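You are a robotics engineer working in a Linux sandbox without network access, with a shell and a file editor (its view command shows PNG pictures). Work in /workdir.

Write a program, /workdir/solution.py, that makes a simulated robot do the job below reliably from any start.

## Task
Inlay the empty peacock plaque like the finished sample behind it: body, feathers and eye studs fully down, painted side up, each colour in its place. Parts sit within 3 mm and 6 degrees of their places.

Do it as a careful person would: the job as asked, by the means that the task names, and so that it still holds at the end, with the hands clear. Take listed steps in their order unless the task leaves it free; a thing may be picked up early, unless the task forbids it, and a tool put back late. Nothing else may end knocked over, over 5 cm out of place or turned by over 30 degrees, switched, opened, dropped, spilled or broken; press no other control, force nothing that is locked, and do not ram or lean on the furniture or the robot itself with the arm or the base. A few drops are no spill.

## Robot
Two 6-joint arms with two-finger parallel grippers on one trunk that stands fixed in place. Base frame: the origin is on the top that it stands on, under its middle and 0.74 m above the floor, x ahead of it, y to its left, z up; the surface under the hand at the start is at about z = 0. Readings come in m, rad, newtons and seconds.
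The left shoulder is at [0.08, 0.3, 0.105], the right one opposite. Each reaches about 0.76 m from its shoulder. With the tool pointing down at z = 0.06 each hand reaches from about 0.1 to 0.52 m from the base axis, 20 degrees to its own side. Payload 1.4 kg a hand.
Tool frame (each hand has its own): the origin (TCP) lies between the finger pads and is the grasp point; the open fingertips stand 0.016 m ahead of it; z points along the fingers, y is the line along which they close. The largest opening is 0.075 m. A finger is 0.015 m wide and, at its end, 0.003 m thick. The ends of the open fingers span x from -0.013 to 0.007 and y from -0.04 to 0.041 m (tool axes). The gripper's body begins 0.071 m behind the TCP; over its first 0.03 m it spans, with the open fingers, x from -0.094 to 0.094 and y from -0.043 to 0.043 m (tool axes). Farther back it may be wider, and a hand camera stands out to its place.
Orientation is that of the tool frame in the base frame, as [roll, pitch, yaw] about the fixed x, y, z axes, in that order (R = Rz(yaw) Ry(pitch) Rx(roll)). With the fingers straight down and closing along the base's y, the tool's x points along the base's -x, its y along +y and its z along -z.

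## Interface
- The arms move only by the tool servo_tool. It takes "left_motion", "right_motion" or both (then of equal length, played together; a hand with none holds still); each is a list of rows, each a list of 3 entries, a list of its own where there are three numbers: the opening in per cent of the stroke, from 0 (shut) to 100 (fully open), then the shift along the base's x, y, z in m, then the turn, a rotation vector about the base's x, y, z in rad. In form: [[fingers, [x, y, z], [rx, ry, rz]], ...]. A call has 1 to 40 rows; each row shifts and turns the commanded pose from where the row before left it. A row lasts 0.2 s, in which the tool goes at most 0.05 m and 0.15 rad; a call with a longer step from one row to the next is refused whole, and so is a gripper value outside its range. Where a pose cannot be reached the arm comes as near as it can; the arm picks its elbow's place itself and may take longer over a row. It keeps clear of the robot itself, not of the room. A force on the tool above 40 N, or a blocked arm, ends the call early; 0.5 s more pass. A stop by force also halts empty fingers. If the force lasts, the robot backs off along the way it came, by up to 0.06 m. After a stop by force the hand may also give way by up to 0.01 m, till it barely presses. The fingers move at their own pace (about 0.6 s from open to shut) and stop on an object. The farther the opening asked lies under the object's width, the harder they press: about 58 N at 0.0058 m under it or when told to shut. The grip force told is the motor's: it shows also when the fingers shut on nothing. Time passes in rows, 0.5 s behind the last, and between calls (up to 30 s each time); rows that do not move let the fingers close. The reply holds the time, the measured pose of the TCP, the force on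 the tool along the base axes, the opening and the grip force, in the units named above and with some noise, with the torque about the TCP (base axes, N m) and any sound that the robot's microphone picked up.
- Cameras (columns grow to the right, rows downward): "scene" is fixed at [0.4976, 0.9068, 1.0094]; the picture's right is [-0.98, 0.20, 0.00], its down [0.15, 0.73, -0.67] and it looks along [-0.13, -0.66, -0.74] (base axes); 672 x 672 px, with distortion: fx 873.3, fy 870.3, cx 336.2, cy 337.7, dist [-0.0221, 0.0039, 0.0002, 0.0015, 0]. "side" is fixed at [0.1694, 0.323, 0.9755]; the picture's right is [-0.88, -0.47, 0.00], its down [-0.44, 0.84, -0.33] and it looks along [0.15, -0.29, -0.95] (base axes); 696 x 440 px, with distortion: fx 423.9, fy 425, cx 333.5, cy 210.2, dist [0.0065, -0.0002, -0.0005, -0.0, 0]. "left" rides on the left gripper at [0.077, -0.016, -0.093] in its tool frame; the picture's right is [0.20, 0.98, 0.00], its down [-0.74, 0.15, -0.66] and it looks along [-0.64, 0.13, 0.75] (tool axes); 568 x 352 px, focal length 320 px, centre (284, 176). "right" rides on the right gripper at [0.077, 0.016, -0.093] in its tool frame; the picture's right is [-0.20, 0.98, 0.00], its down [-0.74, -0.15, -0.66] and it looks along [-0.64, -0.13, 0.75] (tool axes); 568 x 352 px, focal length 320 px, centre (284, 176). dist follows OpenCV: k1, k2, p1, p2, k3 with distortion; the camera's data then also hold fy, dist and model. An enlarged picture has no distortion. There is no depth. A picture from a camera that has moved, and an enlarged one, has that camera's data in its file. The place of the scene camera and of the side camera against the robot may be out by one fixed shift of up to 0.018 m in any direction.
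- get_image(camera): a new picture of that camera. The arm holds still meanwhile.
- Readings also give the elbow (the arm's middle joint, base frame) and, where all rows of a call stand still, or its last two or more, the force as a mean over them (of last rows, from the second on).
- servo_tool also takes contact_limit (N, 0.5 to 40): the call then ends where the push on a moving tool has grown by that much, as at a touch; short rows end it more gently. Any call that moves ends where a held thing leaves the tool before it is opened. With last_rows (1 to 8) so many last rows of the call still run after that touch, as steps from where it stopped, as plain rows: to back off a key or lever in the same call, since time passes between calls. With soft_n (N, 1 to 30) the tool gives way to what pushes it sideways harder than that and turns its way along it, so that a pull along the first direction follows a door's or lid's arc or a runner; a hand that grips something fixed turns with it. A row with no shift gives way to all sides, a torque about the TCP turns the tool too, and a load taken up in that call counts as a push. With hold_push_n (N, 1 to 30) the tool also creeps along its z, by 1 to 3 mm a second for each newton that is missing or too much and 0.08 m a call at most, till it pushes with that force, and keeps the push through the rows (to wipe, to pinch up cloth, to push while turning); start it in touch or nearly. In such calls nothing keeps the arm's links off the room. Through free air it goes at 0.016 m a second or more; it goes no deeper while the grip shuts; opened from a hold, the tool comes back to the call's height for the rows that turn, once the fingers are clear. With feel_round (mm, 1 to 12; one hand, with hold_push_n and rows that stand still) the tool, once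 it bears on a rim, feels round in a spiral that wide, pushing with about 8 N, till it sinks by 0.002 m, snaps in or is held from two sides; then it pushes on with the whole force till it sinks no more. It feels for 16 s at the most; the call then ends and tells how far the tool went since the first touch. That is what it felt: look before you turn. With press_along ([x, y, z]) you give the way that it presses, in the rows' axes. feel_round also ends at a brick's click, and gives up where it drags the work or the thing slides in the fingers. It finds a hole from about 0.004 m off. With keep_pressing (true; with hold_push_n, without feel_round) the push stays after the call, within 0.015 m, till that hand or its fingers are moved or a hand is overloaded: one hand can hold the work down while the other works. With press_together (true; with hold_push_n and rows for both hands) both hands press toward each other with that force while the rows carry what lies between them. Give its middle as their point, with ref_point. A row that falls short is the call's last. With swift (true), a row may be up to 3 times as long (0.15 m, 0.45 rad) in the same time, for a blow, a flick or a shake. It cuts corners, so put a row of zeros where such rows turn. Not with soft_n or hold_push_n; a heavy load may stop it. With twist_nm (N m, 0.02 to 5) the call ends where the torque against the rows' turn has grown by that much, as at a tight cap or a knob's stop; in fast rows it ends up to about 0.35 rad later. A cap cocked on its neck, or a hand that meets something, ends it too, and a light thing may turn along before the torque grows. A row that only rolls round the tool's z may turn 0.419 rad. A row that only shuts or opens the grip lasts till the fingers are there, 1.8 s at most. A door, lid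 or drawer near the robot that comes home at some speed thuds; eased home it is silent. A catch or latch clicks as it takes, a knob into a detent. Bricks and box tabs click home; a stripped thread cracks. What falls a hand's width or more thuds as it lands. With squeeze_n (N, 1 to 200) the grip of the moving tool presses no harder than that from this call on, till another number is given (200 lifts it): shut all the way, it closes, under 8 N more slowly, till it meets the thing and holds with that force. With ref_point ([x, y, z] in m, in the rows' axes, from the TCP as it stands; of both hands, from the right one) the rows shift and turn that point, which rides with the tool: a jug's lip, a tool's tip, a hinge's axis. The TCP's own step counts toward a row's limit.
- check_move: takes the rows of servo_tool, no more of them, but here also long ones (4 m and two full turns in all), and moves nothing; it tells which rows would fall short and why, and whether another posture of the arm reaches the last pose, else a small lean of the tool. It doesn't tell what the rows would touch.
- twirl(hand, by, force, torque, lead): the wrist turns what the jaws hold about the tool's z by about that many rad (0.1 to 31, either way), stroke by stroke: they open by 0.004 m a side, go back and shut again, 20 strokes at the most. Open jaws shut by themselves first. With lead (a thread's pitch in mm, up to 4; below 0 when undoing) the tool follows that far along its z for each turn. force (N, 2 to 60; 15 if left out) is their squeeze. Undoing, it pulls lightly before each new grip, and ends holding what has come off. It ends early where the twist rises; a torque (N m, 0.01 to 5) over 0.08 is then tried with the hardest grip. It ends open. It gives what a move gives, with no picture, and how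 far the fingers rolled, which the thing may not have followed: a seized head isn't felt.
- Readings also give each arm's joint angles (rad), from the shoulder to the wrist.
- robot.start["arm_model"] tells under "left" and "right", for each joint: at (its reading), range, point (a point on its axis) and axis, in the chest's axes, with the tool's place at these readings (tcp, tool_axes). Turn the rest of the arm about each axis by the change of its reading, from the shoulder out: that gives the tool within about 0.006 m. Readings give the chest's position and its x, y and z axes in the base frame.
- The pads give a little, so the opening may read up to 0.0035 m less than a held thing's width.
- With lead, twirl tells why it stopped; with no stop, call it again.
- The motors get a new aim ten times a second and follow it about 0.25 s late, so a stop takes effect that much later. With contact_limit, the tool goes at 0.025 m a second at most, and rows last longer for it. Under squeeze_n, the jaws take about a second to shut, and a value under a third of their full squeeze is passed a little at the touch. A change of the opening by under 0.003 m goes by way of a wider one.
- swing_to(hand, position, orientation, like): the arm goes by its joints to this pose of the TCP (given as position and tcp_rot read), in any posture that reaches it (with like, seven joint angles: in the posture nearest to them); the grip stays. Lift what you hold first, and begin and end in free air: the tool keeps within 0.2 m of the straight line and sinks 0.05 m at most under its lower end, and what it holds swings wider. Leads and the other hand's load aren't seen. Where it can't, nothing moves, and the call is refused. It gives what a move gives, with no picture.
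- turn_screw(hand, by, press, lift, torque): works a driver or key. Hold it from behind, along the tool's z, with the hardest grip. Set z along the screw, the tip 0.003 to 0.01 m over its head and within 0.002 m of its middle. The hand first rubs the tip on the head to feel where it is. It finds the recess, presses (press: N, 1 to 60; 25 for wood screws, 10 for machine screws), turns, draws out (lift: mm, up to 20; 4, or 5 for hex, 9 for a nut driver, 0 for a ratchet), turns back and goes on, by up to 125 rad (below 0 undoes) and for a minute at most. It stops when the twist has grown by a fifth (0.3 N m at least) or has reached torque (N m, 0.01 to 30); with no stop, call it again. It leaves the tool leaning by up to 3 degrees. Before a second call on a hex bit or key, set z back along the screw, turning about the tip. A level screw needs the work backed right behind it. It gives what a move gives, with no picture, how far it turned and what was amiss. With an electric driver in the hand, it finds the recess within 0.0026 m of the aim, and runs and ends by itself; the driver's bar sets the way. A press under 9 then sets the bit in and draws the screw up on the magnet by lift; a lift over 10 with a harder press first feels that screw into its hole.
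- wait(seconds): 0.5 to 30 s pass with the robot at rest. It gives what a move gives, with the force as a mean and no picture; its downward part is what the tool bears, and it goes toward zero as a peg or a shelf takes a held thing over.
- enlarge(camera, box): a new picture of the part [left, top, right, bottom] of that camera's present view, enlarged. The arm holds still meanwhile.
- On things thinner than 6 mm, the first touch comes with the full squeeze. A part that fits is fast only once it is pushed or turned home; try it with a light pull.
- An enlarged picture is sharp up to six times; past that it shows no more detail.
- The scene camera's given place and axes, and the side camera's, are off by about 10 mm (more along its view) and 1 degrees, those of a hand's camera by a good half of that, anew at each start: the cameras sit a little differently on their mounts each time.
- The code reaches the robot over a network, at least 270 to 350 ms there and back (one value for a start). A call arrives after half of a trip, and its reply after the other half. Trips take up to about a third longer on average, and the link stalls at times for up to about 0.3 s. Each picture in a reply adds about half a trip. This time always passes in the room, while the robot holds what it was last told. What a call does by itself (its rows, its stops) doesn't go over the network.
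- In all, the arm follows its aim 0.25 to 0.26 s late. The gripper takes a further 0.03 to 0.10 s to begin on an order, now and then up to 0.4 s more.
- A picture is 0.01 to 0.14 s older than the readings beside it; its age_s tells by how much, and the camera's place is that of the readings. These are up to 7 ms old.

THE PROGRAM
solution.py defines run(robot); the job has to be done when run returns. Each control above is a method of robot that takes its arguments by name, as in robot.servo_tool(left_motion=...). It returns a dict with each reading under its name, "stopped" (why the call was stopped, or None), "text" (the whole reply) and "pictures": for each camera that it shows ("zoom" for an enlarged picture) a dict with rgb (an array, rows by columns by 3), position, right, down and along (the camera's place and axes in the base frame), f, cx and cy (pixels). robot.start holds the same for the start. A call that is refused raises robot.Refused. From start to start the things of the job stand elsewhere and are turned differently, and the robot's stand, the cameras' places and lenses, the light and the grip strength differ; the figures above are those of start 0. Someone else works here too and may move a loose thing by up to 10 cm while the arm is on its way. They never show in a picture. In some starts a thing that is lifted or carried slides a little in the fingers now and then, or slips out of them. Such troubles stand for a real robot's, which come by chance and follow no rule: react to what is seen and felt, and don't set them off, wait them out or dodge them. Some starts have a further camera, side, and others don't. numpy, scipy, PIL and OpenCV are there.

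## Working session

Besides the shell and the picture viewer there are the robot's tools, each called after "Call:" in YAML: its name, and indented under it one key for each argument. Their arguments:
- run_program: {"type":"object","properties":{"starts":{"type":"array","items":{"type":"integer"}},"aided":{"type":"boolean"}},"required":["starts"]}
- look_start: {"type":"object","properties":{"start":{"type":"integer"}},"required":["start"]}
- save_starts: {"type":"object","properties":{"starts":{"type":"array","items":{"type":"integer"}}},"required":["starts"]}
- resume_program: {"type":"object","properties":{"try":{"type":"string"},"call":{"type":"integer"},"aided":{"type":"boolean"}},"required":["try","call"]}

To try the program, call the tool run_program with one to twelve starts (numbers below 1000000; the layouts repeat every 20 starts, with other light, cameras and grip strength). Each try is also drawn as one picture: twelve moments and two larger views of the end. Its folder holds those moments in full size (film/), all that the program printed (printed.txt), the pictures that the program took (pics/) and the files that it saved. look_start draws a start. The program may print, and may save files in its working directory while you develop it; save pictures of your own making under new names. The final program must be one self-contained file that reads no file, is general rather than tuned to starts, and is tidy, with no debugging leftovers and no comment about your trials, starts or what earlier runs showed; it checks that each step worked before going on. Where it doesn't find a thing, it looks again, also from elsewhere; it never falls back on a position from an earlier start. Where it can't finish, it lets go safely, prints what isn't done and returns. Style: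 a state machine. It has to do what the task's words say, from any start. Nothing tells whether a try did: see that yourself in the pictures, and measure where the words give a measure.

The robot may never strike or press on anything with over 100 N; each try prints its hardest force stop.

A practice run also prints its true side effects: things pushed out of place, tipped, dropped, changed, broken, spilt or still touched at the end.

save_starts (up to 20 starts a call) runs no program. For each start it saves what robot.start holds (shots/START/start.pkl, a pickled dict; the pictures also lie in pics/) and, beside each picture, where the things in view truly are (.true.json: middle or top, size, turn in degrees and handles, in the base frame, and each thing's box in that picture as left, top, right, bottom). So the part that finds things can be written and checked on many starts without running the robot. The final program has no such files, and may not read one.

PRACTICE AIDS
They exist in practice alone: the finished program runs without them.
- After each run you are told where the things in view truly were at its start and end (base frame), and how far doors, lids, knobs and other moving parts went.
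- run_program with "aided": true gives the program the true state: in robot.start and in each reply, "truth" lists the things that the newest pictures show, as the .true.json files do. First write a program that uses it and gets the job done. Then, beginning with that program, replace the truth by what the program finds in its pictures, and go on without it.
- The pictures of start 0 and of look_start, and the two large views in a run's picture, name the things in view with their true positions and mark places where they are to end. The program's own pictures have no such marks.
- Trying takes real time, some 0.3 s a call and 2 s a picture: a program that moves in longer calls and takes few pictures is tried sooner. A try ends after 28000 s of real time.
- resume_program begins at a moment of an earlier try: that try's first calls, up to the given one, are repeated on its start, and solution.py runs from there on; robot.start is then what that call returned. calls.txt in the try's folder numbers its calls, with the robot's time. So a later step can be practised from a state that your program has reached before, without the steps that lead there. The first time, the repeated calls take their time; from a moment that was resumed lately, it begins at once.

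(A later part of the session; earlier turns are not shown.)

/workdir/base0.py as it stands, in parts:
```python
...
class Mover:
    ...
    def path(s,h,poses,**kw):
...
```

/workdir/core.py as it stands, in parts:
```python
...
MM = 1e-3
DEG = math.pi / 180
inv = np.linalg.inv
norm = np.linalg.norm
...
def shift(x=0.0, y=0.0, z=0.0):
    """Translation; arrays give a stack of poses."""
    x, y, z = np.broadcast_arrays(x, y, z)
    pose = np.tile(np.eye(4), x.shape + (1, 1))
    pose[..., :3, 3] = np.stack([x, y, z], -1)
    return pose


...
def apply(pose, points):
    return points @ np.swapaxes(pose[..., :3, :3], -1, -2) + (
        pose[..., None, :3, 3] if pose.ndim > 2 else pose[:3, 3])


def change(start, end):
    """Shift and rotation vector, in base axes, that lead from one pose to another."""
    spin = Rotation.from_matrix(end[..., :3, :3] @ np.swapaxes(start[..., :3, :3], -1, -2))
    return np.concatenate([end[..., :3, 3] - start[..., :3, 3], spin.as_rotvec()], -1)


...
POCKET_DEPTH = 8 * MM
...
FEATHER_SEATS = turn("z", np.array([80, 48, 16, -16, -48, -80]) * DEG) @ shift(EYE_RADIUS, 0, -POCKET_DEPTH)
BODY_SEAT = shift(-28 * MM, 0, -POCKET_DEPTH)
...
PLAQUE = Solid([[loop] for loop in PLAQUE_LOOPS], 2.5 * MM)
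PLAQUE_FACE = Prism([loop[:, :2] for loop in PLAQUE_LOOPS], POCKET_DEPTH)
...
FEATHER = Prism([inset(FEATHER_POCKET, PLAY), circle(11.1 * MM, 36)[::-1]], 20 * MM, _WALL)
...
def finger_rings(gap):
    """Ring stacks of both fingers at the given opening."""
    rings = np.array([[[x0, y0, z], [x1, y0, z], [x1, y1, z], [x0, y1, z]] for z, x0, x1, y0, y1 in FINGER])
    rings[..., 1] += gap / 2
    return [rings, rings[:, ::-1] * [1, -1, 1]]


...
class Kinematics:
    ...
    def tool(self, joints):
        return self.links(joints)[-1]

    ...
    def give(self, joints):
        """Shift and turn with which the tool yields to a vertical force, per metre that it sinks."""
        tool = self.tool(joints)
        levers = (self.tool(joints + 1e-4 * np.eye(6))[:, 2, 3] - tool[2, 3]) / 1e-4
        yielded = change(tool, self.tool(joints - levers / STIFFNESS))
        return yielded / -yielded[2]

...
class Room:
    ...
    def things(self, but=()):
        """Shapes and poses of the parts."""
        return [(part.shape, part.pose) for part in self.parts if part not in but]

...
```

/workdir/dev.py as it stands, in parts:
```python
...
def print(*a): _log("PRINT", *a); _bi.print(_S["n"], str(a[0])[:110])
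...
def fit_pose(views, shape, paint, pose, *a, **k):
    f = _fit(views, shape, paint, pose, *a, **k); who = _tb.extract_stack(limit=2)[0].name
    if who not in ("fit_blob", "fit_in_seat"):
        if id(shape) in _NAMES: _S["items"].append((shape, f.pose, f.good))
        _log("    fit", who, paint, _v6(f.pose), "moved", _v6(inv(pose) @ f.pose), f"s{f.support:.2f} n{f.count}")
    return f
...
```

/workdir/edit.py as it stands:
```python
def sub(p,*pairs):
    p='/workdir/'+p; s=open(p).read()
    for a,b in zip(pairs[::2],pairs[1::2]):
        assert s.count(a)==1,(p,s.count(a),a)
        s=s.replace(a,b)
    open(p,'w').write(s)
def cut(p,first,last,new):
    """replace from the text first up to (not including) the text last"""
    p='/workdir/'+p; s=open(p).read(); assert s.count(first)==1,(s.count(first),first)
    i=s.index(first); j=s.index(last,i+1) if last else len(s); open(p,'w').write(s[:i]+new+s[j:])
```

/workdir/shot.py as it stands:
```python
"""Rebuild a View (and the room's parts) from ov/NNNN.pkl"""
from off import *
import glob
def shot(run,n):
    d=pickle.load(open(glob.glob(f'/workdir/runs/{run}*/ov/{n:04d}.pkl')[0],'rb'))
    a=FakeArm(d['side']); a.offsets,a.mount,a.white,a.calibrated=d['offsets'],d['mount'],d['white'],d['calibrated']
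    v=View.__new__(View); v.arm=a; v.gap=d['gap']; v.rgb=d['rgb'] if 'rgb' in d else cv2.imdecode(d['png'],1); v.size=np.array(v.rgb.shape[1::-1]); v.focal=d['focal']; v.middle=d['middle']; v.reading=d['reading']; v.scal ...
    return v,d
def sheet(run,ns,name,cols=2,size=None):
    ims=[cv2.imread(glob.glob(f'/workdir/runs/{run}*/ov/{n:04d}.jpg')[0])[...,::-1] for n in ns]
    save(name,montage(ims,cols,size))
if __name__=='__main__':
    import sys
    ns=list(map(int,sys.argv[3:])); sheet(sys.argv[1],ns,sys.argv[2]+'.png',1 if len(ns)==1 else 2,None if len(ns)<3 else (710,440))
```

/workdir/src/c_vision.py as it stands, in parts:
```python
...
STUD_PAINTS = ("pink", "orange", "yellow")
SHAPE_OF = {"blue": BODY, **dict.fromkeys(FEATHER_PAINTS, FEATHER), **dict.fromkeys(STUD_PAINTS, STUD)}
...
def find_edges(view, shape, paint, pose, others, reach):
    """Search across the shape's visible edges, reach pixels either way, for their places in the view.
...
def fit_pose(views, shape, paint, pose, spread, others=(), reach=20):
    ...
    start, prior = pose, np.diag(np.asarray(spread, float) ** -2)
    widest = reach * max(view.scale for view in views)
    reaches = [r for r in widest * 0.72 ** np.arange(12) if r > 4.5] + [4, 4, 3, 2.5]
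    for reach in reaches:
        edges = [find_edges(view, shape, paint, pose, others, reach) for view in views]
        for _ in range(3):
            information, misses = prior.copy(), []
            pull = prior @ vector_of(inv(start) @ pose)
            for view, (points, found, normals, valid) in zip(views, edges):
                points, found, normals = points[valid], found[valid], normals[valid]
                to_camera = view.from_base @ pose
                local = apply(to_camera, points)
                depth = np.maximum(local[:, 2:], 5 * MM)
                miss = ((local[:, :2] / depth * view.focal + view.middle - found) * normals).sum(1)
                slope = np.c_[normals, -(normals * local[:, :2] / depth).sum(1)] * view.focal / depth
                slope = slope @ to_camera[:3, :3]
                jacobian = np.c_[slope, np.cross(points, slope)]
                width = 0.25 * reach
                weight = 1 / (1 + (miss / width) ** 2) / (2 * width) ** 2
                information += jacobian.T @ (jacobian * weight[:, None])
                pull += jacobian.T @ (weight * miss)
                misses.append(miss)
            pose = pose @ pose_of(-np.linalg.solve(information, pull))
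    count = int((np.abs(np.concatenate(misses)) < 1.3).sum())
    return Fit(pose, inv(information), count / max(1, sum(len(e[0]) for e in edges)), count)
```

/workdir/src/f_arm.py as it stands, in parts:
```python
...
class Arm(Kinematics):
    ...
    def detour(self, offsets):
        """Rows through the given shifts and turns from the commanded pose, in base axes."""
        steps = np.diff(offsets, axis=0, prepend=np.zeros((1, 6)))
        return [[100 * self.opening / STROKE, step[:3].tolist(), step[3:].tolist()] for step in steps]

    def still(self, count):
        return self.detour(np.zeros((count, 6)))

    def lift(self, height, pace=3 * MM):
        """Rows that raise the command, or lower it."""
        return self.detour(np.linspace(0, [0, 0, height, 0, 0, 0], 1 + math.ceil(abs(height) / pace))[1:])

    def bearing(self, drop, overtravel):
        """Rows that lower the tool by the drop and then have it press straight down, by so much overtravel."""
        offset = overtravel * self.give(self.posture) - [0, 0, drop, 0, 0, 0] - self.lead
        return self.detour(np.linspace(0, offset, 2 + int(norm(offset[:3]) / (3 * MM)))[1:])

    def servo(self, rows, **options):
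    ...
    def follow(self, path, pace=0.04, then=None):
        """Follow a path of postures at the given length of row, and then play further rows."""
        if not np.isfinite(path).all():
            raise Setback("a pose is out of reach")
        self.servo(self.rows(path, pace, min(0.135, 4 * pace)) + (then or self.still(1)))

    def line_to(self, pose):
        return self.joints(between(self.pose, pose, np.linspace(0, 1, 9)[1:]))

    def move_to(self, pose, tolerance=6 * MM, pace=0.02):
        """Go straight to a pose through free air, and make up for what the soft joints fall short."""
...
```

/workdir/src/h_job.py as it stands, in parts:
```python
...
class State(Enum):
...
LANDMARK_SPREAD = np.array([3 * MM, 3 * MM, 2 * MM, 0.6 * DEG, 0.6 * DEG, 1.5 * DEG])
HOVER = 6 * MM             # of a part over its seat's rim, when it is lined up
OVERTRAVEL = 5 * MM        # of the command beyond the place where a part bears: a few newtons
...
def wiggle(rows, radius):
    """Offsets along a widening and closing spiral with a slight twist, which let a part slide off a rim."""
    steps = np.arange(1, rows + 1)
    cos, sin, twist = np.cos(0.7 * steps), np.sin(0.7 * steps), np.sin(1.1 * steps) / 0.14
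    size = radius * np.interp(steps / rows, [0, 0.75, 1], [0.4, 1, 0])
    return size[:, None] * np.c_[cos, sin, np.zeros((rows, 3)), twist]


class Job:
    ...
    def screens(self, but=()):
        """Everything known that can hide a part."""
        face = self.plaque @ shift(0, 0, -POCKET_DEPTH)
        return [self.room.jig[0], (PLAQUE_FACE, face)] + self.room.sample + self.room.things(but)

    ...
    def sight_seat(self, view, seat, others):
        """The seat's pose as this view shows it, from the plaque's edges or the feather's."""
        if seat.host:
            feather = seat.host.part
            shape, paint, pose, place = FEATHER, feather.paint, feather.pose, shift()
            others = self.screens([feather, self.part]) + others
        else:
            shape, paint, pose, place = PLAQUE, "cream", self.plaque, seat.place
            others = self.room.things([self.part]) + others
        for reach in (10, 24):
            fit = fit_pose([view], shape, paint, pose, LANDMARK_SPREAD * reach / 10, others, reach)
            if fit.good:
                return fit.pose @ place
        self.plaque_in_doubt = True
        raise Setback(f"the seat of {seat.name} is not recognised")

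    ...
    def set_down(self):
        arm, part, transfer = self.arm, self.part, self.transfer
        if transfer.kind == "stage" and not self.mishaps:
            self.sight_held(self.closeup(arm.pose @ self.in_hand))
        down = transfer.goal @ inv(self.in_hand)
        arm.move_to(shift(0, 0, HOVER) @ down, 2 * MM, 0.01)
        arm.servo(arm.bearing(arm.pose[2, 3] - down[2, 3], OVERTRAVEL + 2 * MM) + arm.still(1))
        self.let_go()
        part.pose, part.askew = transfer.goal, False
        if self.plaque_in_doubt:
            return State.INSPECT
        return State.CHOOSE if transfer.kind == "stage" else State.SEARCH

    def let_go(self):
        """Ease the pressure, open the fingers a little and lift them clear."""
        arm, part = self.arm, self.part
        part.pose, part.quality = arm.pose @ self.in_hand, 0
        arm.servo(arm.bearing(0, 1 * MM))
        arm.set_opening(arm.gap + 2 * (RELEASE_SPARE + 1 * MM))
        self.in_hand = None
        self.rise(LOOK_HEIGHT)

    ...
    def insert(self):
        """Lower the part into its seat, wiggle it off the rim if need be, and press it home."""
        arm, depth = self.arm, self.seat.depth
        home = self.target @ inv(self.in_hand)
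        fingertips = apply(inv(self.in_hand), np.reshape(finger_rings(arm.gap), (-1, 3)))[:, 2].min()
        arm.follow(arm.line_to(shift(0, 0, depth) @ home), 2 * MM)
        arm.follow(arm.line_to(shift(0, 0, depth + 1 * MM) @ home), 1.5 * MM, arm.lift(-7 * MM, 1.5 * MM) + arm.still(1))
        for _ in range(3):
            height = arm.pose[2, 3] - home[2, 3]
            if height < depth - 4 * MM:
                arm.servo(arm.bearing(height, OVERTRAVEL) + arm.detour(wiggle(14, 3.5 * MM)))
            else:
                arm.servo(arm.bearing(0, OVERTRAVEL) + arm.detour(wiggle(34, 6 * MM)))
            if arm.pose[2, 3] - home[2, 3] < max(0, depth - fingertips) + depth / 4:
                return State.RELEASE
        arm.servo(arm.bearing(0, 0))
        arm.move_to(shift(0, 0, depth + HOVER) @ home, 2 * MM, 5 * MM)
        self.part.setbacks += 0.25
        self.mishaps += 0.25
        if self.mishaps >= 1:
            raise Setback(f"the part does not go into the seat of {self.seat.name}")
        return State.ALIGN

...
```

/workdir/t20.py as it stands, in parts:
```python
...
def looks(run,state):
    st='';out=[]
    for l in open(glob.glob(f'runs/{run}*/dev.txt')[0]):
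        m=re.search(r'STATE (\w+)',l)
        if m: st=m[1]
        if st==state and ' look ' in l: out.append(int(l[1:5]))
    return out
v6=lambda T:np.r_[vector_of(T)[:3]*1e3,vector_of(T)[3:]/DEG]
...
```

```bash
cd /workdir && cat edit.py && cat t20.py && cat src/e_room.py && sed -n '/def fit_in_seat/,/^def [a-z_]*(/p' src/d_finding.py
```

```text
def sub(p,*pairs):
    p='/workdir/'+p; s=open(p).read()
    for a,b in zip(pairs[::2],pairs[1::2]):
        assert s.count(a)==1,(p,s.count(a),a)
        s=s.replace(a,b)
    open(p,'w').write(s)
def cut(p,first,last,new):
    """replace from the text first up to (not including) the text last"""
    p='/workdir/'+p; s=open(p).read(); assert s.count(first)==1,(s.count(first),first)
    i=s.index(first); j=s.index(last,i+1) if last else len(s); open(p,'w').write(s[:i]+new+s[j:])
from shot import *
import re,core
def looks(run,state):
    st='';out=[]
    for l in open(glob.glob(f'runs/{run}*/dev.txt')[0]):
        m=re.search(r'STATE (\w+)',l)
        if m: st=m[1]
        if st==state and ' look ' in l: out.append(int(l[1:5]))
    return out
v6=lambda T:np.r_[vector_of(T)[:3]*1e3,vector_of(T)[3:]/DEG]
np.set_printoptions(precision=2,suppress=True,linewidth=200)
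if __name__=='__main__':
  res={}
  for run in ('010_start103','010_start104','010_start106'):
    for n in looks(run,'CHECK'):
        v,d=shot(run,n)
        if d['paint'] not in STUD_PAINTS: continue
        me=[p for p in d['parts'] if p[3]][0]
        host=min([p for p in d['parts'] if p[0] in FEATHER_PAINTS and p[2]],key=lambda p:norm(p[1][:2,3]-me[1][:2,3]))
        oth=[(SHAPE_OF[p[0]],p[1]) for p in d['parts'] if p is not host and p is not me]+[(PLAQUE_FACE,d['plaque']@shift(0,0,-POCKET_DEPTH))]
        f=fit_pose([v],FEATHER,host[0],host[1],LANDMARK_SPREAD,oth+[(STUD,me[1])],10)
        f=fit_pose([v],FEATHER,host[0],f.pose,LANDMARK_SPREAD,oth+[(STUD,f.pose)],3)
        T=f.pose@turn('z',math.atan2(*apply(inv(f.pose),v.eye)[1::-1]))
        row=[]
        for r in (10,):
            S=STUD
            g=fit_pose([v],S,me[0],T,[5*MM]*3+[.3*DEG,.3*DEG,1e-4],oth+[(FEATHER,f.pose)],6)
            e=v6(inv(T)@g.pose); row.append(f"{e[:3]} s{g.support:.2f} n{g.count}")
        print(run[-3:],n,f"x{v.scale:.1f} eye",apply(inv(T),v.eye)[[0,2]].round(3)*1e3,f"F s{f.support:.2f} n{f.count} sd",np.sqrt(np.diag(f.covariance))[:3]*1e3,*row)


# ----------------------------------------------------------------------------- collisions

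SLAB = Prism([PLAQUE_LOOPS[0][:, :2]], 17 * MM)
SAMPLE_SLAB = Prism([PLAQUE_LOOPS[0][:, :2]], 0.06)
SAMPLE_STAND = Prism([rectangle(-0.075, 0.09, -0.115, 0.115)], 0.06)
MAST = Prism([circle(0.05)], 0.8)
ARM_FOOT = Prism([circle(0.04)], 0.14)
ARM_PLATE = Prism([rectangle(-0.04, 0.04, -0.102, 0.102)], 3 * MM)
UNKNOWN_HEIGHT = 0.115


def _finger_balls():
    balls = []
    for z in np.array([15.6, 9, 1.5, -5, -13, -23, -34]) * MM:
        x0, x1, y0, y1 = (np.interp(z, FINGER[:, 0], column) for column in FINGER[:, 1:].T)
        balls += [[x, y, z, 0] for x in np.linspace(x0, x1, 2 + int((x1 - x0) / 0.016)) for y in (y0, y1)]
    balls += [[x, 0.013, -0.046, 0.011] for x in (-0.046, -0.024, -0.002)]
    return np.array(balls + [[x, 0.015, -0.062, 0.014] for x in (-0.081, -0.055, -0.03, -0.005)])


FINGER_BALLS = _finger_balls()
HAND_BALLS = np.array([[x, y, -0.078, 0.017] for x in (-0.08, -0.044, -0.008) for y in (-0.03, 0, 0.03)]
                      + [[-0.044, 0, z, 0.037] for z in (-0.115, -0.145)]
                      + [[x, 0, -0.12, 0.012] for x in (0.0, 0.025, 0.05)])


def hand_balls(arm, gap):
    """Spheres (x, y, z, radius) that stand for the fingers, the gripper and its camera."""
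    finger = FINGER_BALLS + [0, gap / 2, 0, 0]
    camera = [*apply(arm.told_mount, np.array([0, 0, -0.011])), 0.022]
    return np.vstack([finger, finger * [1, -1, 1, 1], HAND_BALLS, camera])


def link_balls(links):
    """Spheres along the upper arm, the forearm and the wrist."""
    shoulder, elbow, pitch, swing = (link[..., None, :3, 3] for link in links[:4])
    shares = np.linspace(0.2, 1, 5)[:, None]
    centres = np.concatenate([shoulder + shares * (elbow - shoulder), elbow + shares * (pitch - elbow), swing], -2)
    return np.concatenate([centres, np.full(centres.shape[:-1] + (1,), 0.046)], -1)


def placed(pose, balls):
    centres = apply(pose, balls[:, :3])
    return np.concatenate([centres, np.broadcast_to(balls[:, 3:], centres.shape[:-1] + (1,))], -1)


def ball_gap(first, second):
    """Least distance between two sets of spheres, for each of a stack of sets."""
    offsets = first[..., :, None, :3] - second[..., None, :, :3]
    return (norm(offsets, axis=-1) - first[..., :, None, 3] - second[..., None, :, 3]).min((-1, -2))


def self_gap(arm, links, hand):
    """How far the hand stays from where the robot would refuse to bring it nearer its own arm."""
    shoulder, elbow = (link[..., None, :3, 3] for link in links[:2])
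    column = np.broadcast_to(arm.foot * np.c_[np.ones((3, 2)), [0.25, 0.6, 1]], shoulder.shape[:-2] + (3, 3))
    centres = np.concatenate([column, shoulder + np.linspace(0, 0.8, 7)[:, None] * (elbow - shoulder)], -2)
    pillar = np.concatenate([centres, np.full(centres.shape[:-1] + (1,), 0.047)], -1)
    return np.minimum(ball_gap(hand[..., ::3, :], pillar), ball_gap(hand[..., -15:-4, :], pillar) - 0.02)


class Clutter:
    """Map of the table. Whatever is neither bare nor a known thing counts as a tall heap."""

    CELL = 5 * MM
    CORNER = np.array([-0.25, -0.8])

    def __init__(self):
        x, y = np.meshgrid(np.arange(220), np.arange(320))
        self.points = np.stack([x, y, 0 * x], -1) * self.CELL + [*self.CORNER, 0]
        self.known = np.zeros(x.shape, bool)

    def add(self, cells):
        self.known |= cells
        self.__dict__.pop("field", None)

    def explain(self, shape, pose, margin):
        self.add(shape.outside(apply(inv(pose), self.points)) < margin)

    def take(self, view, things):
        """Enter the bare table in a view, and the strips of it that the known things hide."""
        near = norm(self.points - view.eye, axis=-1) < min(0.6, view.eye[2] / 0.3)
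        points = self.points[near]
        bare = sample(view.paint("table"), view.project(points)) > 0.5
        near[near] = view.sees(points) & (bare | hidden(view, points, things, 4 * MM))
        self.add(near)

    @cached_property
    def field(self):
        heaps = cv2.morphologyEx(np.uint8(~self.known), cv2.MORPH_OPEN, np.ones((5, 5)))
        return self.CELL * np.clip(signed_distance(heaps), -100, 100)

    def distance(self, points):
        beside = sample(self.field, (points[..., :2] - self.CORNER) / self.CELL, -1.0)
        flank = (points[..., 2] - 0.03 + 2 * beside) / math.sqrt(5)
        return np.maximum.reduce([beside, flank, points[..., 2] - UNKNOWN_HEIGHT])


class Room:
    """Everything that the arms must keep clear of."""

    FAR = 0.04     # clearances are not told apart beyond this

    def __init__(self, arms):
        self.arms = arms
        self.parts = []
        self.clutter = Clutter()
        self.robot = [(MAST, shift(0.01))] + [(shape, shift(*arm.foot[:2])) for arm in arms
                                              for shape in (ARM_FOOT, ARM_PLATE)]
        self.jig = []
        self.sample = [(Prism([rectangle(0.49, 0.8, -0.2, 0.45)], 0.26), shift())]
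        for shape, pose in self.robot:
            self.clutter.explain(shape, pose, 0.02)

    def set_plaque(self, plaque):
        self.jig = [(JIG, plaque @ shift(0, 0, -PLAQUE_TOP)), (SLAB, plaque @ shift(0, 0, -SLAB.height))]
        self.clutter.explain(*self.jig[0], 0.015)

    def set_sample(self, pose):
        footing = shift(*pose[:2, 3]) @ turn("z", math.atan2(-pose[0, 1], pose[1, 1]))
        self.sample = [(SAMPLE_SLAB, pose @ shift(0, 0, -0.03)), (SAMPLE_STAND, footing)]
        self.clutter.add((np.abs(apply(inv(footing), self.clutter.points)[..., :2]) < [0.09, 0.17]).all(-1))

    def things(self, but=()):
        """Shapes and poses of the parts."""
        return [(part.shape, part.pose) for part in self.parts if part not in but]

    def gap(self, balls, but=()):
        """Distance of each sphere from the nearest thing on the table."""
        points, radii = balls[..., :3].reshape(-1, 3), balls[..., 3].ravel()
        gaps = np.minimum(self.clutter.distance(points), 0.71 - points[:, 0]) - radii
        for shape, pose in self.jig + self.sample + self.robot + self.things(but):
            top = apply(pose, shape.corners)[:, 2].max()
            near = np.flatnonzero(points[:, 2] - radii < top + self.FAR)
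            local = apply(inv(pose), points[near])
            close = np.abs(local[:, :2]).max(1) - radii[near] < shape.radius + self.FAR
            near = near[close]
            gaps[near] = np.minimum(gaps[near], shape.distance(local[close]) - radii[near])
        return np.minimum(gaps, self.FAR).reshape(balls.shape[:-1])

    def clearance(self, arm, joints, gap, but=(), load=None, with_partner=True):
        """Least distance of the arm, and of the points of its load, from anything, for each posture."""
        links = arm.links(np.nan_to_num(joints))
        hand = placed(links[-1], hand_balls(arm, gap))
        balls = [hand, link_balls(links)[..., 4:, :]]
        if load is not None:
            balls.append(placed(links[-1], np.c_[load, np.zeros(len(load))]))
        balls = np.concatenate(balls, -2)
        least = np.minimum(self.gap(balls, but), balls[..., 2] - balls[..., 3]).min(-1)
        own = self_gap(arm, links, hand)
        least = np.minimum(least, np.where(own > 0, self.FAR, own))
        if with_partner:
            partner = next(other for other in self.arms if other is not arm)
            least = np.minimum(least, ball_gap(balls[..., ::2, :], partner.balls()) - 0.03)
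        return least
def fit_in_seat(view, part, seat, depth, others):
    """The best fit of a part in or on the seat at this pose, and whether it lies fully down; or None."""
    base = at_height(part.shape.loops[0], 0)
    rated = []
    for pose, reach in [(seat, 6), (part.pose, 12), (seat @ shift(0, 0, depth / 2), 12), (seat @ shift(0, 0, depth), 18)]:
        fit = fit_pose([view], part.shape, part.paint, pose, SEATED_SPREAD * reach / 6, others, reach)
        misses = apply(inv(seat) @ fit.pose, base) - base
        down = misses[:, 2].max() < 2.8 * MM
        if fit.good and not (down and norm(misses[:, :2], axis=1).max() > 3 * MM):
            rated.append((fit.support * fit.count * (1.15 if down else 1), fit, down))
    return max(rated, key=lambda entry: entry[0])[1:] if rated else None


def is_gone(view, part, others):
```

```bash
cd /workdir && cat t12.py && cat dev.py
```

```text
from off import *
import json,glob
class R: pass
PF=['green','purple','teal','green','teal','purple']; PS=['orange','yellow','pink','yellow','orange','pink']
def world(s):
    r=R(); r.start=load(s); arms=[Arm(r,'left',1),Arm(r,'right',-1)]; room=Room(arms)
    T=truth(s)[:13]; allt={t['name']:t for f in glob.glob(f'shots/{s}/pics/*.true.json') for t in json.load(open(f))['things']}
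    return arms,room,T,allt
if __name__=='__main__':
  import sys
  for s in map(int,sys.argv[1:]):
    arms,room,T,allt=world(s)
    p=allt.get('empty peacock plaque') or allt.get('plaque jig'); c=p['centre'] if p else [0.364,allt['lotus petal']['centre'][1]-0.419 if 'lotus petal' in allt else .08]
    pl=shift(c[0]-.047,c[1],PLAQUE_TOP); room.set_plaque(pl); room.set_sample(pl@shift(.284,.03)@SAMPLE_STANCE)
    room.clutter.add(room.clutter.points[...,1]<c[1]+.355)
    nf=ns=0
    for t in T:
        if 'body' in t['name']: paint='blue'
        elif 'feather' in t['name']: paint=PF[nf]; nf+=1
        elif 'stud' in t['name']: paint=PS[ns]; ns+=1
        else: continue
        room.parts.append(Part(paint,shift(*t['centre'][:2])@turn('z',(t['yaw']+90)*DEG)@shift(*-SHAPE_OF[paint].centre[:2])))
    seats=[('blue',pl@BODY_SEAT)]+[(a,pl@b) for P in (PF,PS) for a,b in zip(P,FEATHER_SEATS)]; txt=''; t0=time.time()
    for paint,seat in seats:
        c=[(plan_transfer(room,p,seat) or plan_drag(room,p),p) for p in room.parts if p.paint==paint and p.seat is None]
        if not c: txt+=' none'; continue
        g=[x for x in c if x[0]]
        if not g: txt+=f' FAIL{paint}{c[0][1].middle[:2]}'; c[0][1].seat=1; c[0][1].pose=seat; continue
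        tr,p=min(g,key=lambda x:x[0].cost); txt+=' '
        for k in range(4):
            txt+=f"{tr.arm.name[0]}{round((180-lean(tr.grip)/DEG))}"+('/' if abs(tr.grip[0,1])>.1 and p.shape is not STUD else '')+('^' if abs(tr.grip[2,1])>.02 else ''); p.pose=tr.goal
            if tr.kind=='seat': break
            if tr.kind=='drag': txt+=f'DRAG{(tr.goal[:2,3]*1e3).round()}'
            tr=plan_transfer(room,p,seat) or plan_drag(room,p)
        p.seat=1
    print(s,round(pl[1,3],2),txt,round(time.time()-t0),flush=True)


# ======================= development wrapper (not part of the final program) =======================
import os as _os, io as _io, time as _time, pickle as _pickle, traceback as _tb, builtins as _bi, base64 as _b64, zlib as _zl
np.set_printoptions(precision=1, suppress=True, linewidth=200)
_RESUME = None
_LOG = open("dev.txt", "w"); _T0 = _time.time(); _S = dict(n=0, t=0.0, view=None, items=[], k=0, job=None, state="")
_os.makedirs("ov", exist_ok=True); _os.makedirs("st", exist_ok=True)
def _log(*a): _bi.print(f"[{_S['n']:4d} {_S['t']:6.1f} {_time.time()-_T0:4.0f}]", *a, file=_LOG, flush=True)
def print(*a): _log("PRINT", *a); _bi.print(_S["n"], str(a[0])[:110])
def _v6(T): v = vector_of(T); return np.r_[v[:3] * 1e3, v[3:] / DEG]
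_NAMES = {id(BODY): "body", id(FEATHER): "feather", id(STUD): "stud", id(PLAQUE): "plaque"}
class _Robot:
    def __init__(s, r): s._r = r; s.start = r.start; s.Refused = r.Refused
    def __getattr__(s, name):
        def call(**k):
            try: o = getattr(s._r, name)(**k)
            finally: _S["n"] += 1
            _S["t"] = o.get("t", _S["t"])
            if name == "servo_tool":
                h = "left" if "left_motion" in k else "right"; rows = k[h + "_motion"]
                extra = {a: b for a, b in k.items() if "motion" not in a}
                odd = {a: b for a, b in o.items() if not a.startswith(("left_", "right_", "chest", "stopped")) and "joints allow" not in a and a not in ("t", "text", "pictures", "truth")}
                j = _S["job"]; rel = ""
                if _S["state"] in ("INSERT", "ALIGN") and j.target is not None and j.in_hand is not None:
                    j.arm.note(o); rel = f"rel {_v6(inv(j.target) @ j.arm.pose @ j.in_hand)} tips {apply(inv(j.in_hand), np.reshape(finger_rings(j.arm.gap), (-1, 3)))[:, 2].min()*1e3:.1f}"
                _log("  servo", h[0], len(rows), f"g{rows[0][0]:.0f}", np.sum([r[1] for r in rows], 0) * 1e3, np.sum([r[2] for r in rows], 0) / DEG, "->", np.array(o[h + "_position"]) * 1e3,
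                     "F", np.array(o[h + "_contact_force"]), f"gap {o[h + '_finger_gap']*1e3:.1f}", rel, extra or "", o["stopped"] or "", odd or "")
            elif name == "check_move": _log("  check", o["text"][:160])
            if "truth" in o and o["truth"]: _S["truth"] = o["truth"]
            return o
        return call
def _flush():
    v = _S["view"]
    if v is None: return
    im = np.clip(v.rgb * min(2.2, 190 / max(60, np.percentile(v.rgb, 95))), 0, 255).astype("u1"); im = cv2.resize(im, None, fx=1.5, fy=1.5, interpolation=cv2.INTER_CUBIC)
    for shape, pose, good in _S["items"]:
        for u in (v.project(apply(pose, shape.edges(apply(inv(pose), v.eye))[0])) + .5) * 1.5 - .5:
            if 0 <= u[0] < im.shape[1] - 1 and 0 <= u[1] < im.shape[0] - 1: im[int(round(u[1])), int(round(u[0]))] = (255, 255, 255) if good else (255, 0, 0)
    cv2.putText(im, _S["tag"], (4, 16), 0, .55, (255, 255, 0), 1); cv2.imwrite(f"ov/{_S['vn']:04d}.jpg", im[..., ::-1], [1, 90]); _S["view"] = None
_look = Arm.look
def _look2(self, points=None):
    _flush(); v = _look(self, points); _S.update(view=v, items=[], vn=_S["n"], tag=f"{_S['n']} {_S['state']} {self.name}")
    _log("  look", self.name[0], f"x{v.scale:.1f}", "q", np.round(v.reading / DEG))
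    j = _S["job"]
    _pickle.dump(dict(png=cv2.imencode(".png", v.rgb)[1], focal=v.focal, middle=v.middle, reading=v.reading, gap=v.gap, side=self.side, offsets=self.offsets, mount=self.mount, white=self.white, robot=v.robot,
                      calibrated=self.calibrated, plaque=j.plaque, in_hand=j.in_hand, paint=j.part and j.part.paint, truth=_S.get("truth"),
                      parts=[(p.paint, p.pose, p.seat and p.seat.name, p is j.part) for p in j.room.parts]), open(f"ov/{_S['n']:04d}.pkl", "wb"))
    return v
Arm.look = _look2
_fit = fit_pose
def fit_pose(views, shape, paint, pose, *a, **k):
    f = _fit(views, shape, paint, pose, *a, **k); who = _tb.extract_stack(limit=2)[0].name
    if who not in ("fit_blob", "fit_in_seat"):
        if id(shape) in _NAMES: _S["items"].append((shape, f.pose, f.good))
        _log("    fit", who, paint, _v6(f.pose), "moved", _v6(inv(pose) @ f.pose), f"s{f.support:.2f} n{f.count}")
    return f
_enter = Job.enter
def _enter2(self, f):
    _S["items"].append((f.shape, f.pose, True)); _log("    det", f.paint, _v6(f.pose), f"q{f.quality:.0f}", "askew" * f.askew); _enter(self, f)
Job.enter = _enter2
_fit_in_seat = fit_in_seat
def fit_in_seat(view, part, seat, *a):
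    r = _fit_in_seat(view, part, seat, *a)
    if r: _S["items"].append((part.shape, r[0].pose, r[1]))
    _log("    seated", _NAMES[id(part.shape)], r and f"{_v6(inv(seat) @ r[0].pose)} {r[1]} s{r[0].support:.2f} n{r[0].count}"); return r
_SHARED = {k: v for k, v in list(globals().items()) if isinstance(v, Solid)}
def _dump(job, state):
    ids = {id(v): k for k, v in _SHARED.items()}; ids.update({id(a): a.name for a in job.arms})
    class P(_pickle.Pickler):
        def persistent_id(s, o):
            if isinstance(o, type) and o.__name__ in ("Part", "Seat", "Transfer"): return o.__name__
            return ids.get(id(o))
    b = _io.BytesIO(); r = job.room
    P(b).dump(dict(state=state.name, n=_S["n"], job={k: v for k, v in vars(job).items() if k not in ("arms", "viewpoints", "room")}, parts=r.parts, jig=r.jig, sample=r.sample if len(r.sample) > 1 else None, known=np.packbits(r.clutter.known),
                   arms=[{k: v for k, v in vars(a).items() if k not in ("robot", "partner")} for a in job.arms]))
    open(f"st/{_S['n']:04d}_{state.name}.bin", "wb").write(_zl.compress(b.getvalue()))
def _restore(job, data):
    class U(_pickle.Unpickler):
        def persistent_load(s, k): return {"left": job.arms[0], "right": job.arms[1], **globals()}[k]
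    d = U(_io.BytesIO(_zl.decompress(data))).load(); r = job.room
    vars(job).update(d["job"]); r.parts, r.jig, r.sample = d["parts"], d["jig"], d["sample"] or r.sample; _S["n"] = d["n"]
    r.clutter.add(np.unpackbits(d["known"])[:r.clutter.known.size].reshape(r.clutter.known.shape) > 0)
    for a, v in zip(job.arms, d["arms"]): vars(a).update(v)
    return State[d["state"]]
_step = Job.step
def _step2(self, state):
    _S["job"] = self; _S["state"] = state.name; extra = ""
    if state.name == "APPROACH":
        t = self.transfer; extra = f"{self.seat.name} {self.part.paint} at {_v6(self.part.pose)} {t.kind} {t.arm.name} tilt {180-lean(t.grip)/DEG:.0f} cost {t.cost:.1f} goal {_v6(t.goal)}"
    if state.name == "READ_SAMPLE": extra = f"plaque {_v6(self.plaque)} " + " ".join(f"{a.offsets/DEG} {_v6(inv(a.told_mount)@a.mount)}" for a in self.arms)
    if state.name == "SURVEY": extra = " ".join(s.paint for s in self.seats)
    if state.name == "CHOOSE":
        extra = f"missing {dict(self.missing())} known {len(self.room.parts)}"
        m = np.uint8(self.room.clutter.known) * 100 + np.uint8(self.room.clutter.field > 0) * 100; m = cv2.cvtColor(cv2.resize(m, None, fx=3, fy=3, interpolation=0), cv2.COLOR_GRAY2BGR)
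        for sh, po in self.screens() + self.room.robot: cv2.polylines(m, [np.int32((apply(po, at_height(sh.loops[0], 0))[:, :2] - Clutter.CORNER) / Clutter.CELL * 3)], True, (0, 0, 255))
        cv2.imwrite("ov/map.png", m)
    _log("STATE", state.name, extra)
    try: _dump(self, state)
    except Exception as e: _log("dump failed", e)
    return _step(self, state)
Job.step = _step2
def _hook(job, state): return state
def run(robot):
    try:
        job = Job(_Robot(robot))
        if _RESUME is None: job.run()
        else:
            state = _hook(job, _restore(job, _b64.b64decode(_RESUME)))
            while state: state = job.step(state)
    except Exception: _log(_tb.format_exc()); _bi.print(_tb.format_exc()[-900:])
    _flush(); _log("END"); _bi.print("calls", _S["n"], "sim", _S["t"], "real", round(_time.time() - _T0))
```

```bash
cd /workdir && cat > /tmp/e1.py <<'EOF'
import sys; sys.path.insert(0,'/workdir')
from edit import *
cut('src/c_vision.py','def fit_pose(views','        for _ in range(3):\n            information','''def fit_pose(views, shape, paint, pose, spread, others=(), reach=20, attached=()):
    """Fit a shape's pose to its edges in the views.

    spread is the uncertainty of the given pose along and about its own axes, others are the
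    shapes and poses that may hide it, and reach is how many plain pixels it may be off.
    attached holds the shape, paint, pose and others of each further thing that moves with it.
    """
    start, prior = pose, np.diag(np.asarray(spread, float) ** -2)
    pieces = [(shape, paint, pose, others), *attached]
    widest = reach * max(view.scale for view in views)
    reaches = [r for r in widest * 0.72 ** np.arange(12) if r > 4.5] + [4, 4, 3, 2.5]
    for reach in reaches:
        edges = []
        for view, (shape, paint, origin, others) in product(views, pieces):
            place = inv(start) @ origin
            points, *rest = find_edges(view, shape, paint, pose @ place, others, reach)
            edges.append((view, apply(place, points), *rest))
''')
sub('src/c_vision.py','for view, (points, found, normals, valid) in zip(views, edges):','for view, points, found, normals, valid in edges:',
 'sum(len(e[0]) for e in edges)','sum(len(points) for _, points, *_ in edges)')
sub('src/f_arm.py','''    def bearing(self, drop, overtravel):
        """Rows that lower the tool by the drop and then have it press straight down, by so much overtravel."""
        offset = overtravel * self.give(self.posture) - [0, 0, drop, 0, 0, 0] - self.lead
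''','''    def bearing(self, pose, overtravel):
        """Rows that bring the tool to the pose and have it press straight down there, by so much overtravel."""
        offset = change(self.pose, pose) + overtravel * self.give(self.posture) - self.lead
''')
sub('src/h_job.py',
'''        arm.servo(arm.bearing(arm.pose[2, 3] - down[2, 3], OVERTRAVEL + 2 * MM) + arm.still(1))''',
'''        arm.servo(arm.bearing(down, OVERTRAVEL + 2 * MM) + arm.still(1))''',
'arm.servo(arm.bearing(0, 1 * MM))','arm.servo(arm.bearing(arm.pose, 1 * MM))',
'''        """The seat's pose as this view shows it, from the plaque's edges or the feather's."""
        if seat.host:
            feather = seat.host.part
            shape, paint, pose, place = FEATHER, feather.paint, feather.pose, shift()
            others = self.screens([feather, self.part]) + others
        else:
            shape, paint, pose, place = PLAQUE, "cream", self.plaque, seat.place
            others = self.room.things([self.part]) + others
        for reach in (10, 24):
            fit = fit_pose([view], shape, paint, pose, LANDMARK_SPREAD * reach / 10, others, reach)
''','''        """The seat's pose as this view shows it: from the feather's edges, or those of the plaque and its inlay."""
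        inlay = [(part.shape, part.paint, part.pose, self.screens([part, self.part]) + others)
                 for part in self.room.parts if part.seat and (seat.host is None or part is seat.host.part)]
        if seat.host:
            (shape, paint, pose, others), place = inlay.pop(), shift()
        else:
            shape, paint, pose, place = PLAQUE, "cream", self.plaque, seat.place
            others = self.room.things([self.part]) + others
        for reach in (10, 24):
            fit = fit_pose([view], shape, paint, pose, LANDMARK_SPREAD * reach / 10, others, reach, inlay)
''')
cut('src/h_job.py','        fingertips = apply(inv(self.in_hand)','        arm.move_to(shift(0, 0, depth + HOVER) @ home, 2 * MM, 5 * MM)','''        fingertips = apply(inv(self.in_hand), np.reshape(finger_rings(arm.gap), (-1, 3)))[:, 2].min()
        proud = max(0, depth - fingertips)     # where the fingertips bear first, the part drops this much on release
        arm.follow(arm.line_to(shift(0, 0, depth) @ home), 2 * MM)
        arm.follow(arm.line_to(shift(0, 0, depth + 1 * MM) @ home), 1.5 * MM, arm.lift(-7 * MM, 1.5 * MM) + arm.still(1))
        radii = [8 * MM, 6 * MM]
        for _ in range(4):
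            height = arm.pose[2, 3] - home[2, 3]
            if height < depth - 3.5 * MM:
                arm.servo(arm.bearing(shift(0, 0, -height) @ arm.pose, OVERTRAVEL) + arm.detour(wiggle(14, 3.5 * MM)))
                if arm.pose[2, 3] - home[2, 3] < proud + 2.5 * MM + depth / 8:
                    return State.RELEASE
            elif radii:
                arm.servo(arm.bearing(shift(0, 0, height) @ home, OVERTRAVEL) + arm.detour(wiggle(34, radii.pop())))
        arm.servo(arm.bearing(arm.pose, 0))
''')
EOF
python3 /tmp/e1.py && python3 build.py dev.py && cat off.py | head -30 && cat > t35.py <<'EOF'
from t20 import *
for run in ('013_start121','013_start123','013_start126','013_start129'):
  for n in looks(run,'ALIGN'):
    v,d=shot(run,n)
    if d['paint'] in STUD_PAINTS: continue
    me=[p for p in d['parts'] if p[3]][0]
    held=fit_pose([v],SHAPE_OF[me[0]],me[0],v.tool@d['in_hand'],[2*MM]*3+[3*DEG]*3,(),10).pose
    rest=[p for p in d['parts'] if p is not me]; H=[(SHAPE_OF[me[0]],held)]
    th=lambda but=None:[(SHAPE_OF[p[0]],p[1]) for p in rest if p is not but]
    inl=[(SHAPE_OF[p[0]],p[0],p[1],th(p)+H+[(PLAQUE_FACE,d['plaque']@shift(0,0,-POCKET_DEPTH))]) for p in rest if p[2]]
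    t0=time.time()
    a=fit_pose([v],PLAQUE,'cream',d['plaque'],LANDMARK_SPREAD,th()+H,10); b=fit_pose([v],PLAQUE,'cream',d['plaque'],LANDMARK_SPREAD,th()+H,10,inl)
    seat=min([BODY_SEAT,*FEATHER_SEATS],key=lambda s:norm((d['plaque']@s)[:2,3]-held[:2,3]))
    print(run[-3:],n,len(inl),f"s{a.support:.2f} n{a.count} -> s{b.support:.2f} n{b.count}",v6(inv(a.pose@seat)@b.pose@seat),round(time.time()-t0,1))
EOF
python3 t35.py
```

```text
import pickle, time, numpy as np, cv2
from core import *
from tools_m import save, montage, load, truth
np.set_printoptions(precision=2,suppress=True,linewidth=170)
class FakeArm(Kinematics):
    def __init__(s,side):
        super().__init__(side); s.white=np.ones(3); s.calibrated=False
def views_of(run):
    L=pickle.load(open(f'/workdir/runs/{run}/log.pkl','rb'))
    arms={'left':FakeArm(1),'right':FakeArm(-1)}; out=[]; gap={'left':.075,'right':.075}
    for n,k,o in L:
        for h in gap:
            if isinstance(o,dict) and h+'_finger_gap' in o: gap[h]=o[h+'_finger_gap']
        if n in('get_image','enlarge') and k['camera'] in arms:
            h=k['camera']; out.append((h,n,View(arms[h],list(o['pictures'].values())[0],gap[h])))
    return arms,out
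def draw(view,items,gain=1.0,up=1,blocked=True):
    im=np.clip(view.rgb*float(gain),0,255).astype('u1')
    if up>1: im=cv2.resize(im,None,fx=up,fy=up,interpolation=cv2.INTER_CUBIC)
    if blocked:
        cs,_=cv2.findContours(view.blocked.astype('u1'),cv2.RETR_LIST,cv2.CHAIN_APPROX_SIMPLE)
        cv2.drawContours(im,[c*up for c in cs],-1,(255,255,0),1)
    for it in items:
        shape,pose=it[:2]; col=it[2] if len(it)>2 else (255,0,255)
        p=shape.edges(apply(inv(pose),view.eye))[0]
        for u in (view.project(apply(pose,p))+.5)*up-.5:
            if 0<=u[0]<im.shape[1]-1 and 0<=u[1]<im.shape[0]-1: im[int(round(u[1])),int(round(u[0]))]=col
    return im
def v6(T): v=vector_of(T); return np.r_[v[:3]*1e3,v[3:]/DEG]
def calibrated(run,nmax=99,which=None):
121 80 0 s0.99 n220 -> s0.99 n220 [ 0.  0.  0.  0. -0. -0.] 0.2
121 82 0 s0.98 n217 -> s0.98 n217 [-0. -0. -0. -0.  0.  0.] 0.1
121 106 1 s1.00 n204 -> s1.00 n204 [-0. -0.  0.  0.  0. -0.] 0.2
121 110 1 s1.00 n205 -> s1.00 n205 [ 0.  0.  0. -0. -0.  0.] 0.2
121 129 2 s0.88 n152 -> s0.88 n152 [ 0. -0. -0. -0. -0.  0.] 0.1
121 131 2 s0.99 n145 -> s0.99 n145 [-0.  0.  0. -0.  0.  0.] 0.2
121 164 3 s0.97 n124 -> s0.85 n265 [-0.78  0.26  0.36 -0.3  -0.08 -0.43] 0.2
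121 166 3 s0.97 n120 -> s0.88 n266 [-0.48  0.31  0.21 -0.26  0.18 -0.35] 0.2
121 185 4 s1.00 n133 -> s0.86 n277 [-0.06  0.07  0.    0.04  0.16  0.17] 0.3
121 222 5 s0.76 n135 -> s0.80 n280 [-2.76  1.14  1.55  0.02 -0.57  0.95] 0.3
121 224 5 s0.94 n137 -> s0.89 n289 [ 0.34 -0.13 -0.37 -0.12 -0.15 -0.11] 0.3
121 226 5 s0.85 n153 -> s0.82 n289 [-2.08  0.91  1.05 -0.07 -0.45  0.66] 0.3
121 231 5 s0.98 n143 -> s0.92 n292 [ 0.33 -0.13 -0.36 -0.11 -0.14 -0.1 ] 0.3
121 252 6 s0.99 n100 -> s0.81 n403 [ 0.21 -0.06 -0.12  0.    0.38 -0.08] 0.4
123 86 0 s0.99 n472 -> s0.99 n472 [0. 0. 0. 0. 0. 0.] 0.3
123 91 0 s1.00 n472 -> s1.00 n472 [ 0.  0. -0.  0.  0. -0.] 0.2
123 110 1 s0.91 n364 -> s0.90 n443 [ 0.04 -0.04  0.03  0.06 -0.1   0.02] 0.2
123 113 1 s0.86 n368 -> s0.87 n449 [ 0.03 -0.04 -0.01  0.04 -0.05  0.01] 0.2
123 144 2 s0.98 n119 -> s0.86 n219 [-0.23 -0.43  0.2   0.16  0.33  0.11] 0.2
123 148 2 s0.99 n109 -> s0.84 n210 [-0.23 -0.43  0.18  0.21  0.29  0.19] 0.2
123 169 3 s0.99 n140 -> s0.99 n140 [ 0. -0.  0. -0. -0. -0.] 0.2
123 173 3 s0.99 n137 -> s0.99 n137 [ 0. -0.  0. -0.  0. -0.] 0.2
123 193 4 s1.00 n97 -> s0.88 n236 [-0.3   0.53  0.31 -0.55  0.04 -0.42] 0.2
123 195 4 s1.00 n107 -> s0.87 n233 [-0.29  0.54  0.29 -0.49  0.07 -0.37] 0.2
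123 218 5 s1.00 n112 -> s0.95 n253 [-0.39  0.3   0.24 -0.29  0.   -0.22] 0.3
123 239 6 s0.80 n66 -> s0.87 n305 [-1.36  0.82  0.57 -0.33 -0.03  0.06] 0.3
123 244 6 s1.00 n58 -> s0.88 n297 [-0.45 -0.53  0.05 -0.04 -0.01 -0.01] 0.3
126 88 0 s1.00 n354 -> s1.00 n354 [ 0.  0.  0.  0.  0. -0.] 0.2
126 108 1 s0.86 n314 -> s0.87 n409 [ 0.01  0.02  0.02 -0.02 -0.02 -0.01] 0.3
126 110 1 s0.92 n291 -> s0.92 n379 [ 0.02  0.02  0.01 -0.02 -0.02 -0.01] 0.2
126 128 2 s1.00 n101 -> s0.85 n246 [ 0.1  -0.05 -0.25 -0.28 -0.05 -0.24] 0.2
126 148 2 s1.00 n83 -> s0.86 n213 [ 0.13 -0.08 -0.42 -0.29 -0.16 -0.13] 0.2
126 153 2 s1.00 n86 -> s0.87 n215 [ 0.09 -0.05 -0.35 -0.27 -0.17 -0.14] 0.2
126 175 3 s1.00 n85 -> s0.90 n221 [ 0.17 -0.06 -0.32 -0.16 -0.17 -0.07] 0.2
126 177 3 s0.90 n92 -> s0.83 n221 [-0.6   0.4   0.22 -0.3  -0.2   0.  ] 0.3
126 188 3 s0.99 n130 -> s0.92 n262 [ 0.15 -0.08 -0.38 -0.12  0.02  0.07] 0.2
126 198 3 s0.99 n118 -> s0.93 n253 [ 0.13 -0.1  -0.33 -0.08  0.05  0.09] 0.2
126 207 3 s0.98 n119 -> s0.95 n261 [ 0.15 -0.1  -0.34 -0.1   0.02  0.07] 0.2
126 238 3 s0.95 n115 -> s0.92 n248 [ 0.15 -0.06 -0.32 -0.12 -0.12  0.  ] 0.2
126 247 3 s1.00 n116 -> s0.94 n256 [ 0.17 -0.09 -0.35 -0.1  -0.07  0.03] 0.2
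126 259 3 s1.00 n115 -> s0.93 n249 [ 0.15 -0.08 -0.34 -0.09 -0.13  0.04] 0.2
126 269 3 s1.00 n127 -> s0.93 n253 [ 0.16 -0.08 -0.38 -0.11 -0.09  0.05] 0.2
126 298 3 s1.00 n128 -> s0.93 n260 [ 0.21 -0.1  -0.42 -0.11 -0.11  0.05] 0.2
126 318 4 s0.98 n149 -> s0.85 n244 [ 0.43 -0.53 -0.81 -0.18 -0.3   0.12] 0.2
126 322 4 s0.98 n157 -> s0.83 n231 [ 0.46 -0.58 -0.78 -0.23 -0.25 -0.03] 0.2
126 343 5 s0.93 n285 -> s0.80 n510 [ 0.1  -0.08 -0.02  0.06 -0.33 -0.07] 0.4
126 345 5 s0.99 n286 -> s0.82 n488 [ 0.1  -0.07  0.01  0.06 -0.33 -0.06] 0.4
126 364 6 s0.69 n61 -> s0.82 n270 [ 0.51  2.31 -0.35 -0.39  0.15 -0.08] 0.3
126 376 6 s0.81 n70 -> s0.87 n288 [-1.7  -0.98  0.77  0.01 -0.31 -1.01] 0.4
126 380 6 s0.65 n51 -> s0.78 n253 [-2.68  1.27  1.28 -0.11 -0.47 -0.07] 0.3
126 390 6 s0.91 n81 -> s0.91 n288 [-1.8  -0.9   0.71 -0.11 -0.41 -1.2 ] 0.3
126 392 6 s0.61 n45 -> s0.81 n250 [-0.3   0.7   0.07 -0.08 -0.1  -0.38] 0.3
129 62 0 s0.99 n454 -> s0.99 n454 [-0.  0. -0. -0. -0. -0.] 0.2
129 84 1 s0.99 n195 -> s0.99 n195 [ 0. -0.  0.  0.  0. -0.] 0.1
129 86 1 s0.97 n192 -> s0.97 n192 [ 0. -0.  0. -0. -0.  0.] 0.2
129 105 2 s0.87 n146 -> s0.87 n146 [-0.  0. -0. -0.  0.  0.] 0.2
129 108 2 s0.99 n157 -> s0.99 n157 [ 0.  0.  0.  0. -0.  0.] 0.2
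129 128 3 s0.96 n131 -> s0.96 n284 [-0.27  0.07  0.1  -0.13  0.07 -0.15] 0.2
129 130 3 s0.96 n136 -> s0.95 n289 [-0.14  0.04  0.04 -0.12  0.2  -0.12] 0.2
129 151 4 s0.98 n118 -> s0.80 n323 [-0.2   0.13  0.1  -0.12  0.34 -0.01] 0.3
129 172 5 s0.90 n221 -> s0.87 n503 [-0.03 -0.    0.02 -0.02 -0.1  -0.03] 0.4
129 174 5 s0.90 n218 -> s0.86 n485 [-0.03  0.01  0.02 -0.02 -0.07 -0.02] 0.4
129 186 5 s0.95 n178 -> s0.89 n456 [-0.04  0.11  0.17 -0.06 -0.2  -0.  ] 0.4
129 227 6 s0.85 n75 -> s0.72 n330 [-0.54 -1.93 -0.27  0.07 -0.05 -0.27] 0.5
129 230 6 s0.96 n81 -> s0.72 n329 [-0.42  0.45 -0.29 -0.32 -0.22  0.3 ] 0.7
129 232 6 s0.88 n92 -> s0.71 n333 [-0.48 -1.81 -0.36  0.36 -0.21  0.22] 0.3
```

```bash
cd /workdir && sed -i 's/    print(run\[-3:\],n,len(inl).*/    if len(inl)>=5: print(run[-3:],n,f"s{a.support:.2f} {b.support:.2f}",v6(inv(d["plaque"]@seat)@a.pose@seat)[[0,1,2,5]],v6(inv(d["plaque"]@seat)@b.pose@seat)[[0,1,2,5]])/' t35.py && python3 t35.py
```

```text
121 222 s0.76 0.80 [ 2.99 -0.79 -0.17 -1.18] [ 0.27  0.41  1.39 -0.23]
121 224 s0.94 0.89 [-0.03 -0.01  1.51 -0.34] [ 0.31 -0.15  1.14 -0.44]
121 226 s0.85 0.82 [ 2.31 -0.94  0.04 -0.95] [ 0.24  0.02  1.1  -0.28]
121 231 s0.98 0.92 [ 0.11  0.16  1.63 -0.3 ] [ 0.44  0.03  1.28 -0.4 ]
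121 252 s0.99 0.81 [-1.27 -0.41  2.42 -0.26] [-1.07 -0.47  2.3  -0.35]
123 218 s1.00 0.95 [-0.73 -0.15 -0.07 -0.48] [-1.12  0.16  0.17 -0.7 ]
123 239 s0.80 0.87 [ 1.32 -1.69 -0.35 -0.24] [-0.03 -0.86  0.22 -0.18]
123 244 s1.00 0.88 [ 0.17 -0.1   0.25 -0.27] [-0.28 -0.62  0.3  -0.28]
126 343 s0.93 0.80 [ 0.32 -2.75 -1.47  0.09] [ 0.42 -2.83 -1.49  0.02]
126 345 s0.99 0.82 [ 0.55 -2.86 -1.23  0.07] [ 0.65 -2.92 -1.22  0.01]
126 364 s0.69 0.82 [ 0.92 -3.49  1.73 -0.8 ] [ 1.47 -1.19  1.38 -0.89]
126 376 s0.81 0.87 [2.78 0.31 0.76 0.38] [ 1.09 -0.69  1.54 -0.63]
126 380 s0.65 0.78 [ 3.69 -2.8   0.01 -0.69] [ 1.04 -1.5   1.3  -0.76]
126 390 s0.91 0.91 [3.04 0.38 0.73 0.59] [ 1.26 -0.54  1.45 -0.61]
126 392 s0.61 0.81 [ 1.5  -1.18  1.49 -0.26] [ 1.2  -0.48  1.56 -0.64]
129 172 s0.90 0.87 [-0.06 -1.86 -0.34 -0.29] [-0.09 -1.87 -0.31 -0.32]
129 174 s0.90 0.86 [ 0.09 -1.94 -0.47 -0.31] [ 0.06 -1.93 -0.45 -0.33]
129 186 s0.95 0.89 [-1.24 -0.34 -0.08  0.  ] [-1.28 -0.22  0.09  0.  ]
129 227 s0.85 0.72 [-0.52  1.7   1.49  0.6 ] [-1.04 -0.24  1.24  0.33]
129 230 s0.96 0.72 [-0.9  -0.48  1.23 -0.01] [-1.32 -0.03  0.94  0.3 ]
129 232 s0.88 0.71 [-1.24  1.87  1.55 -0.  ] [-1.72  0.05  1.22  0.21]
```

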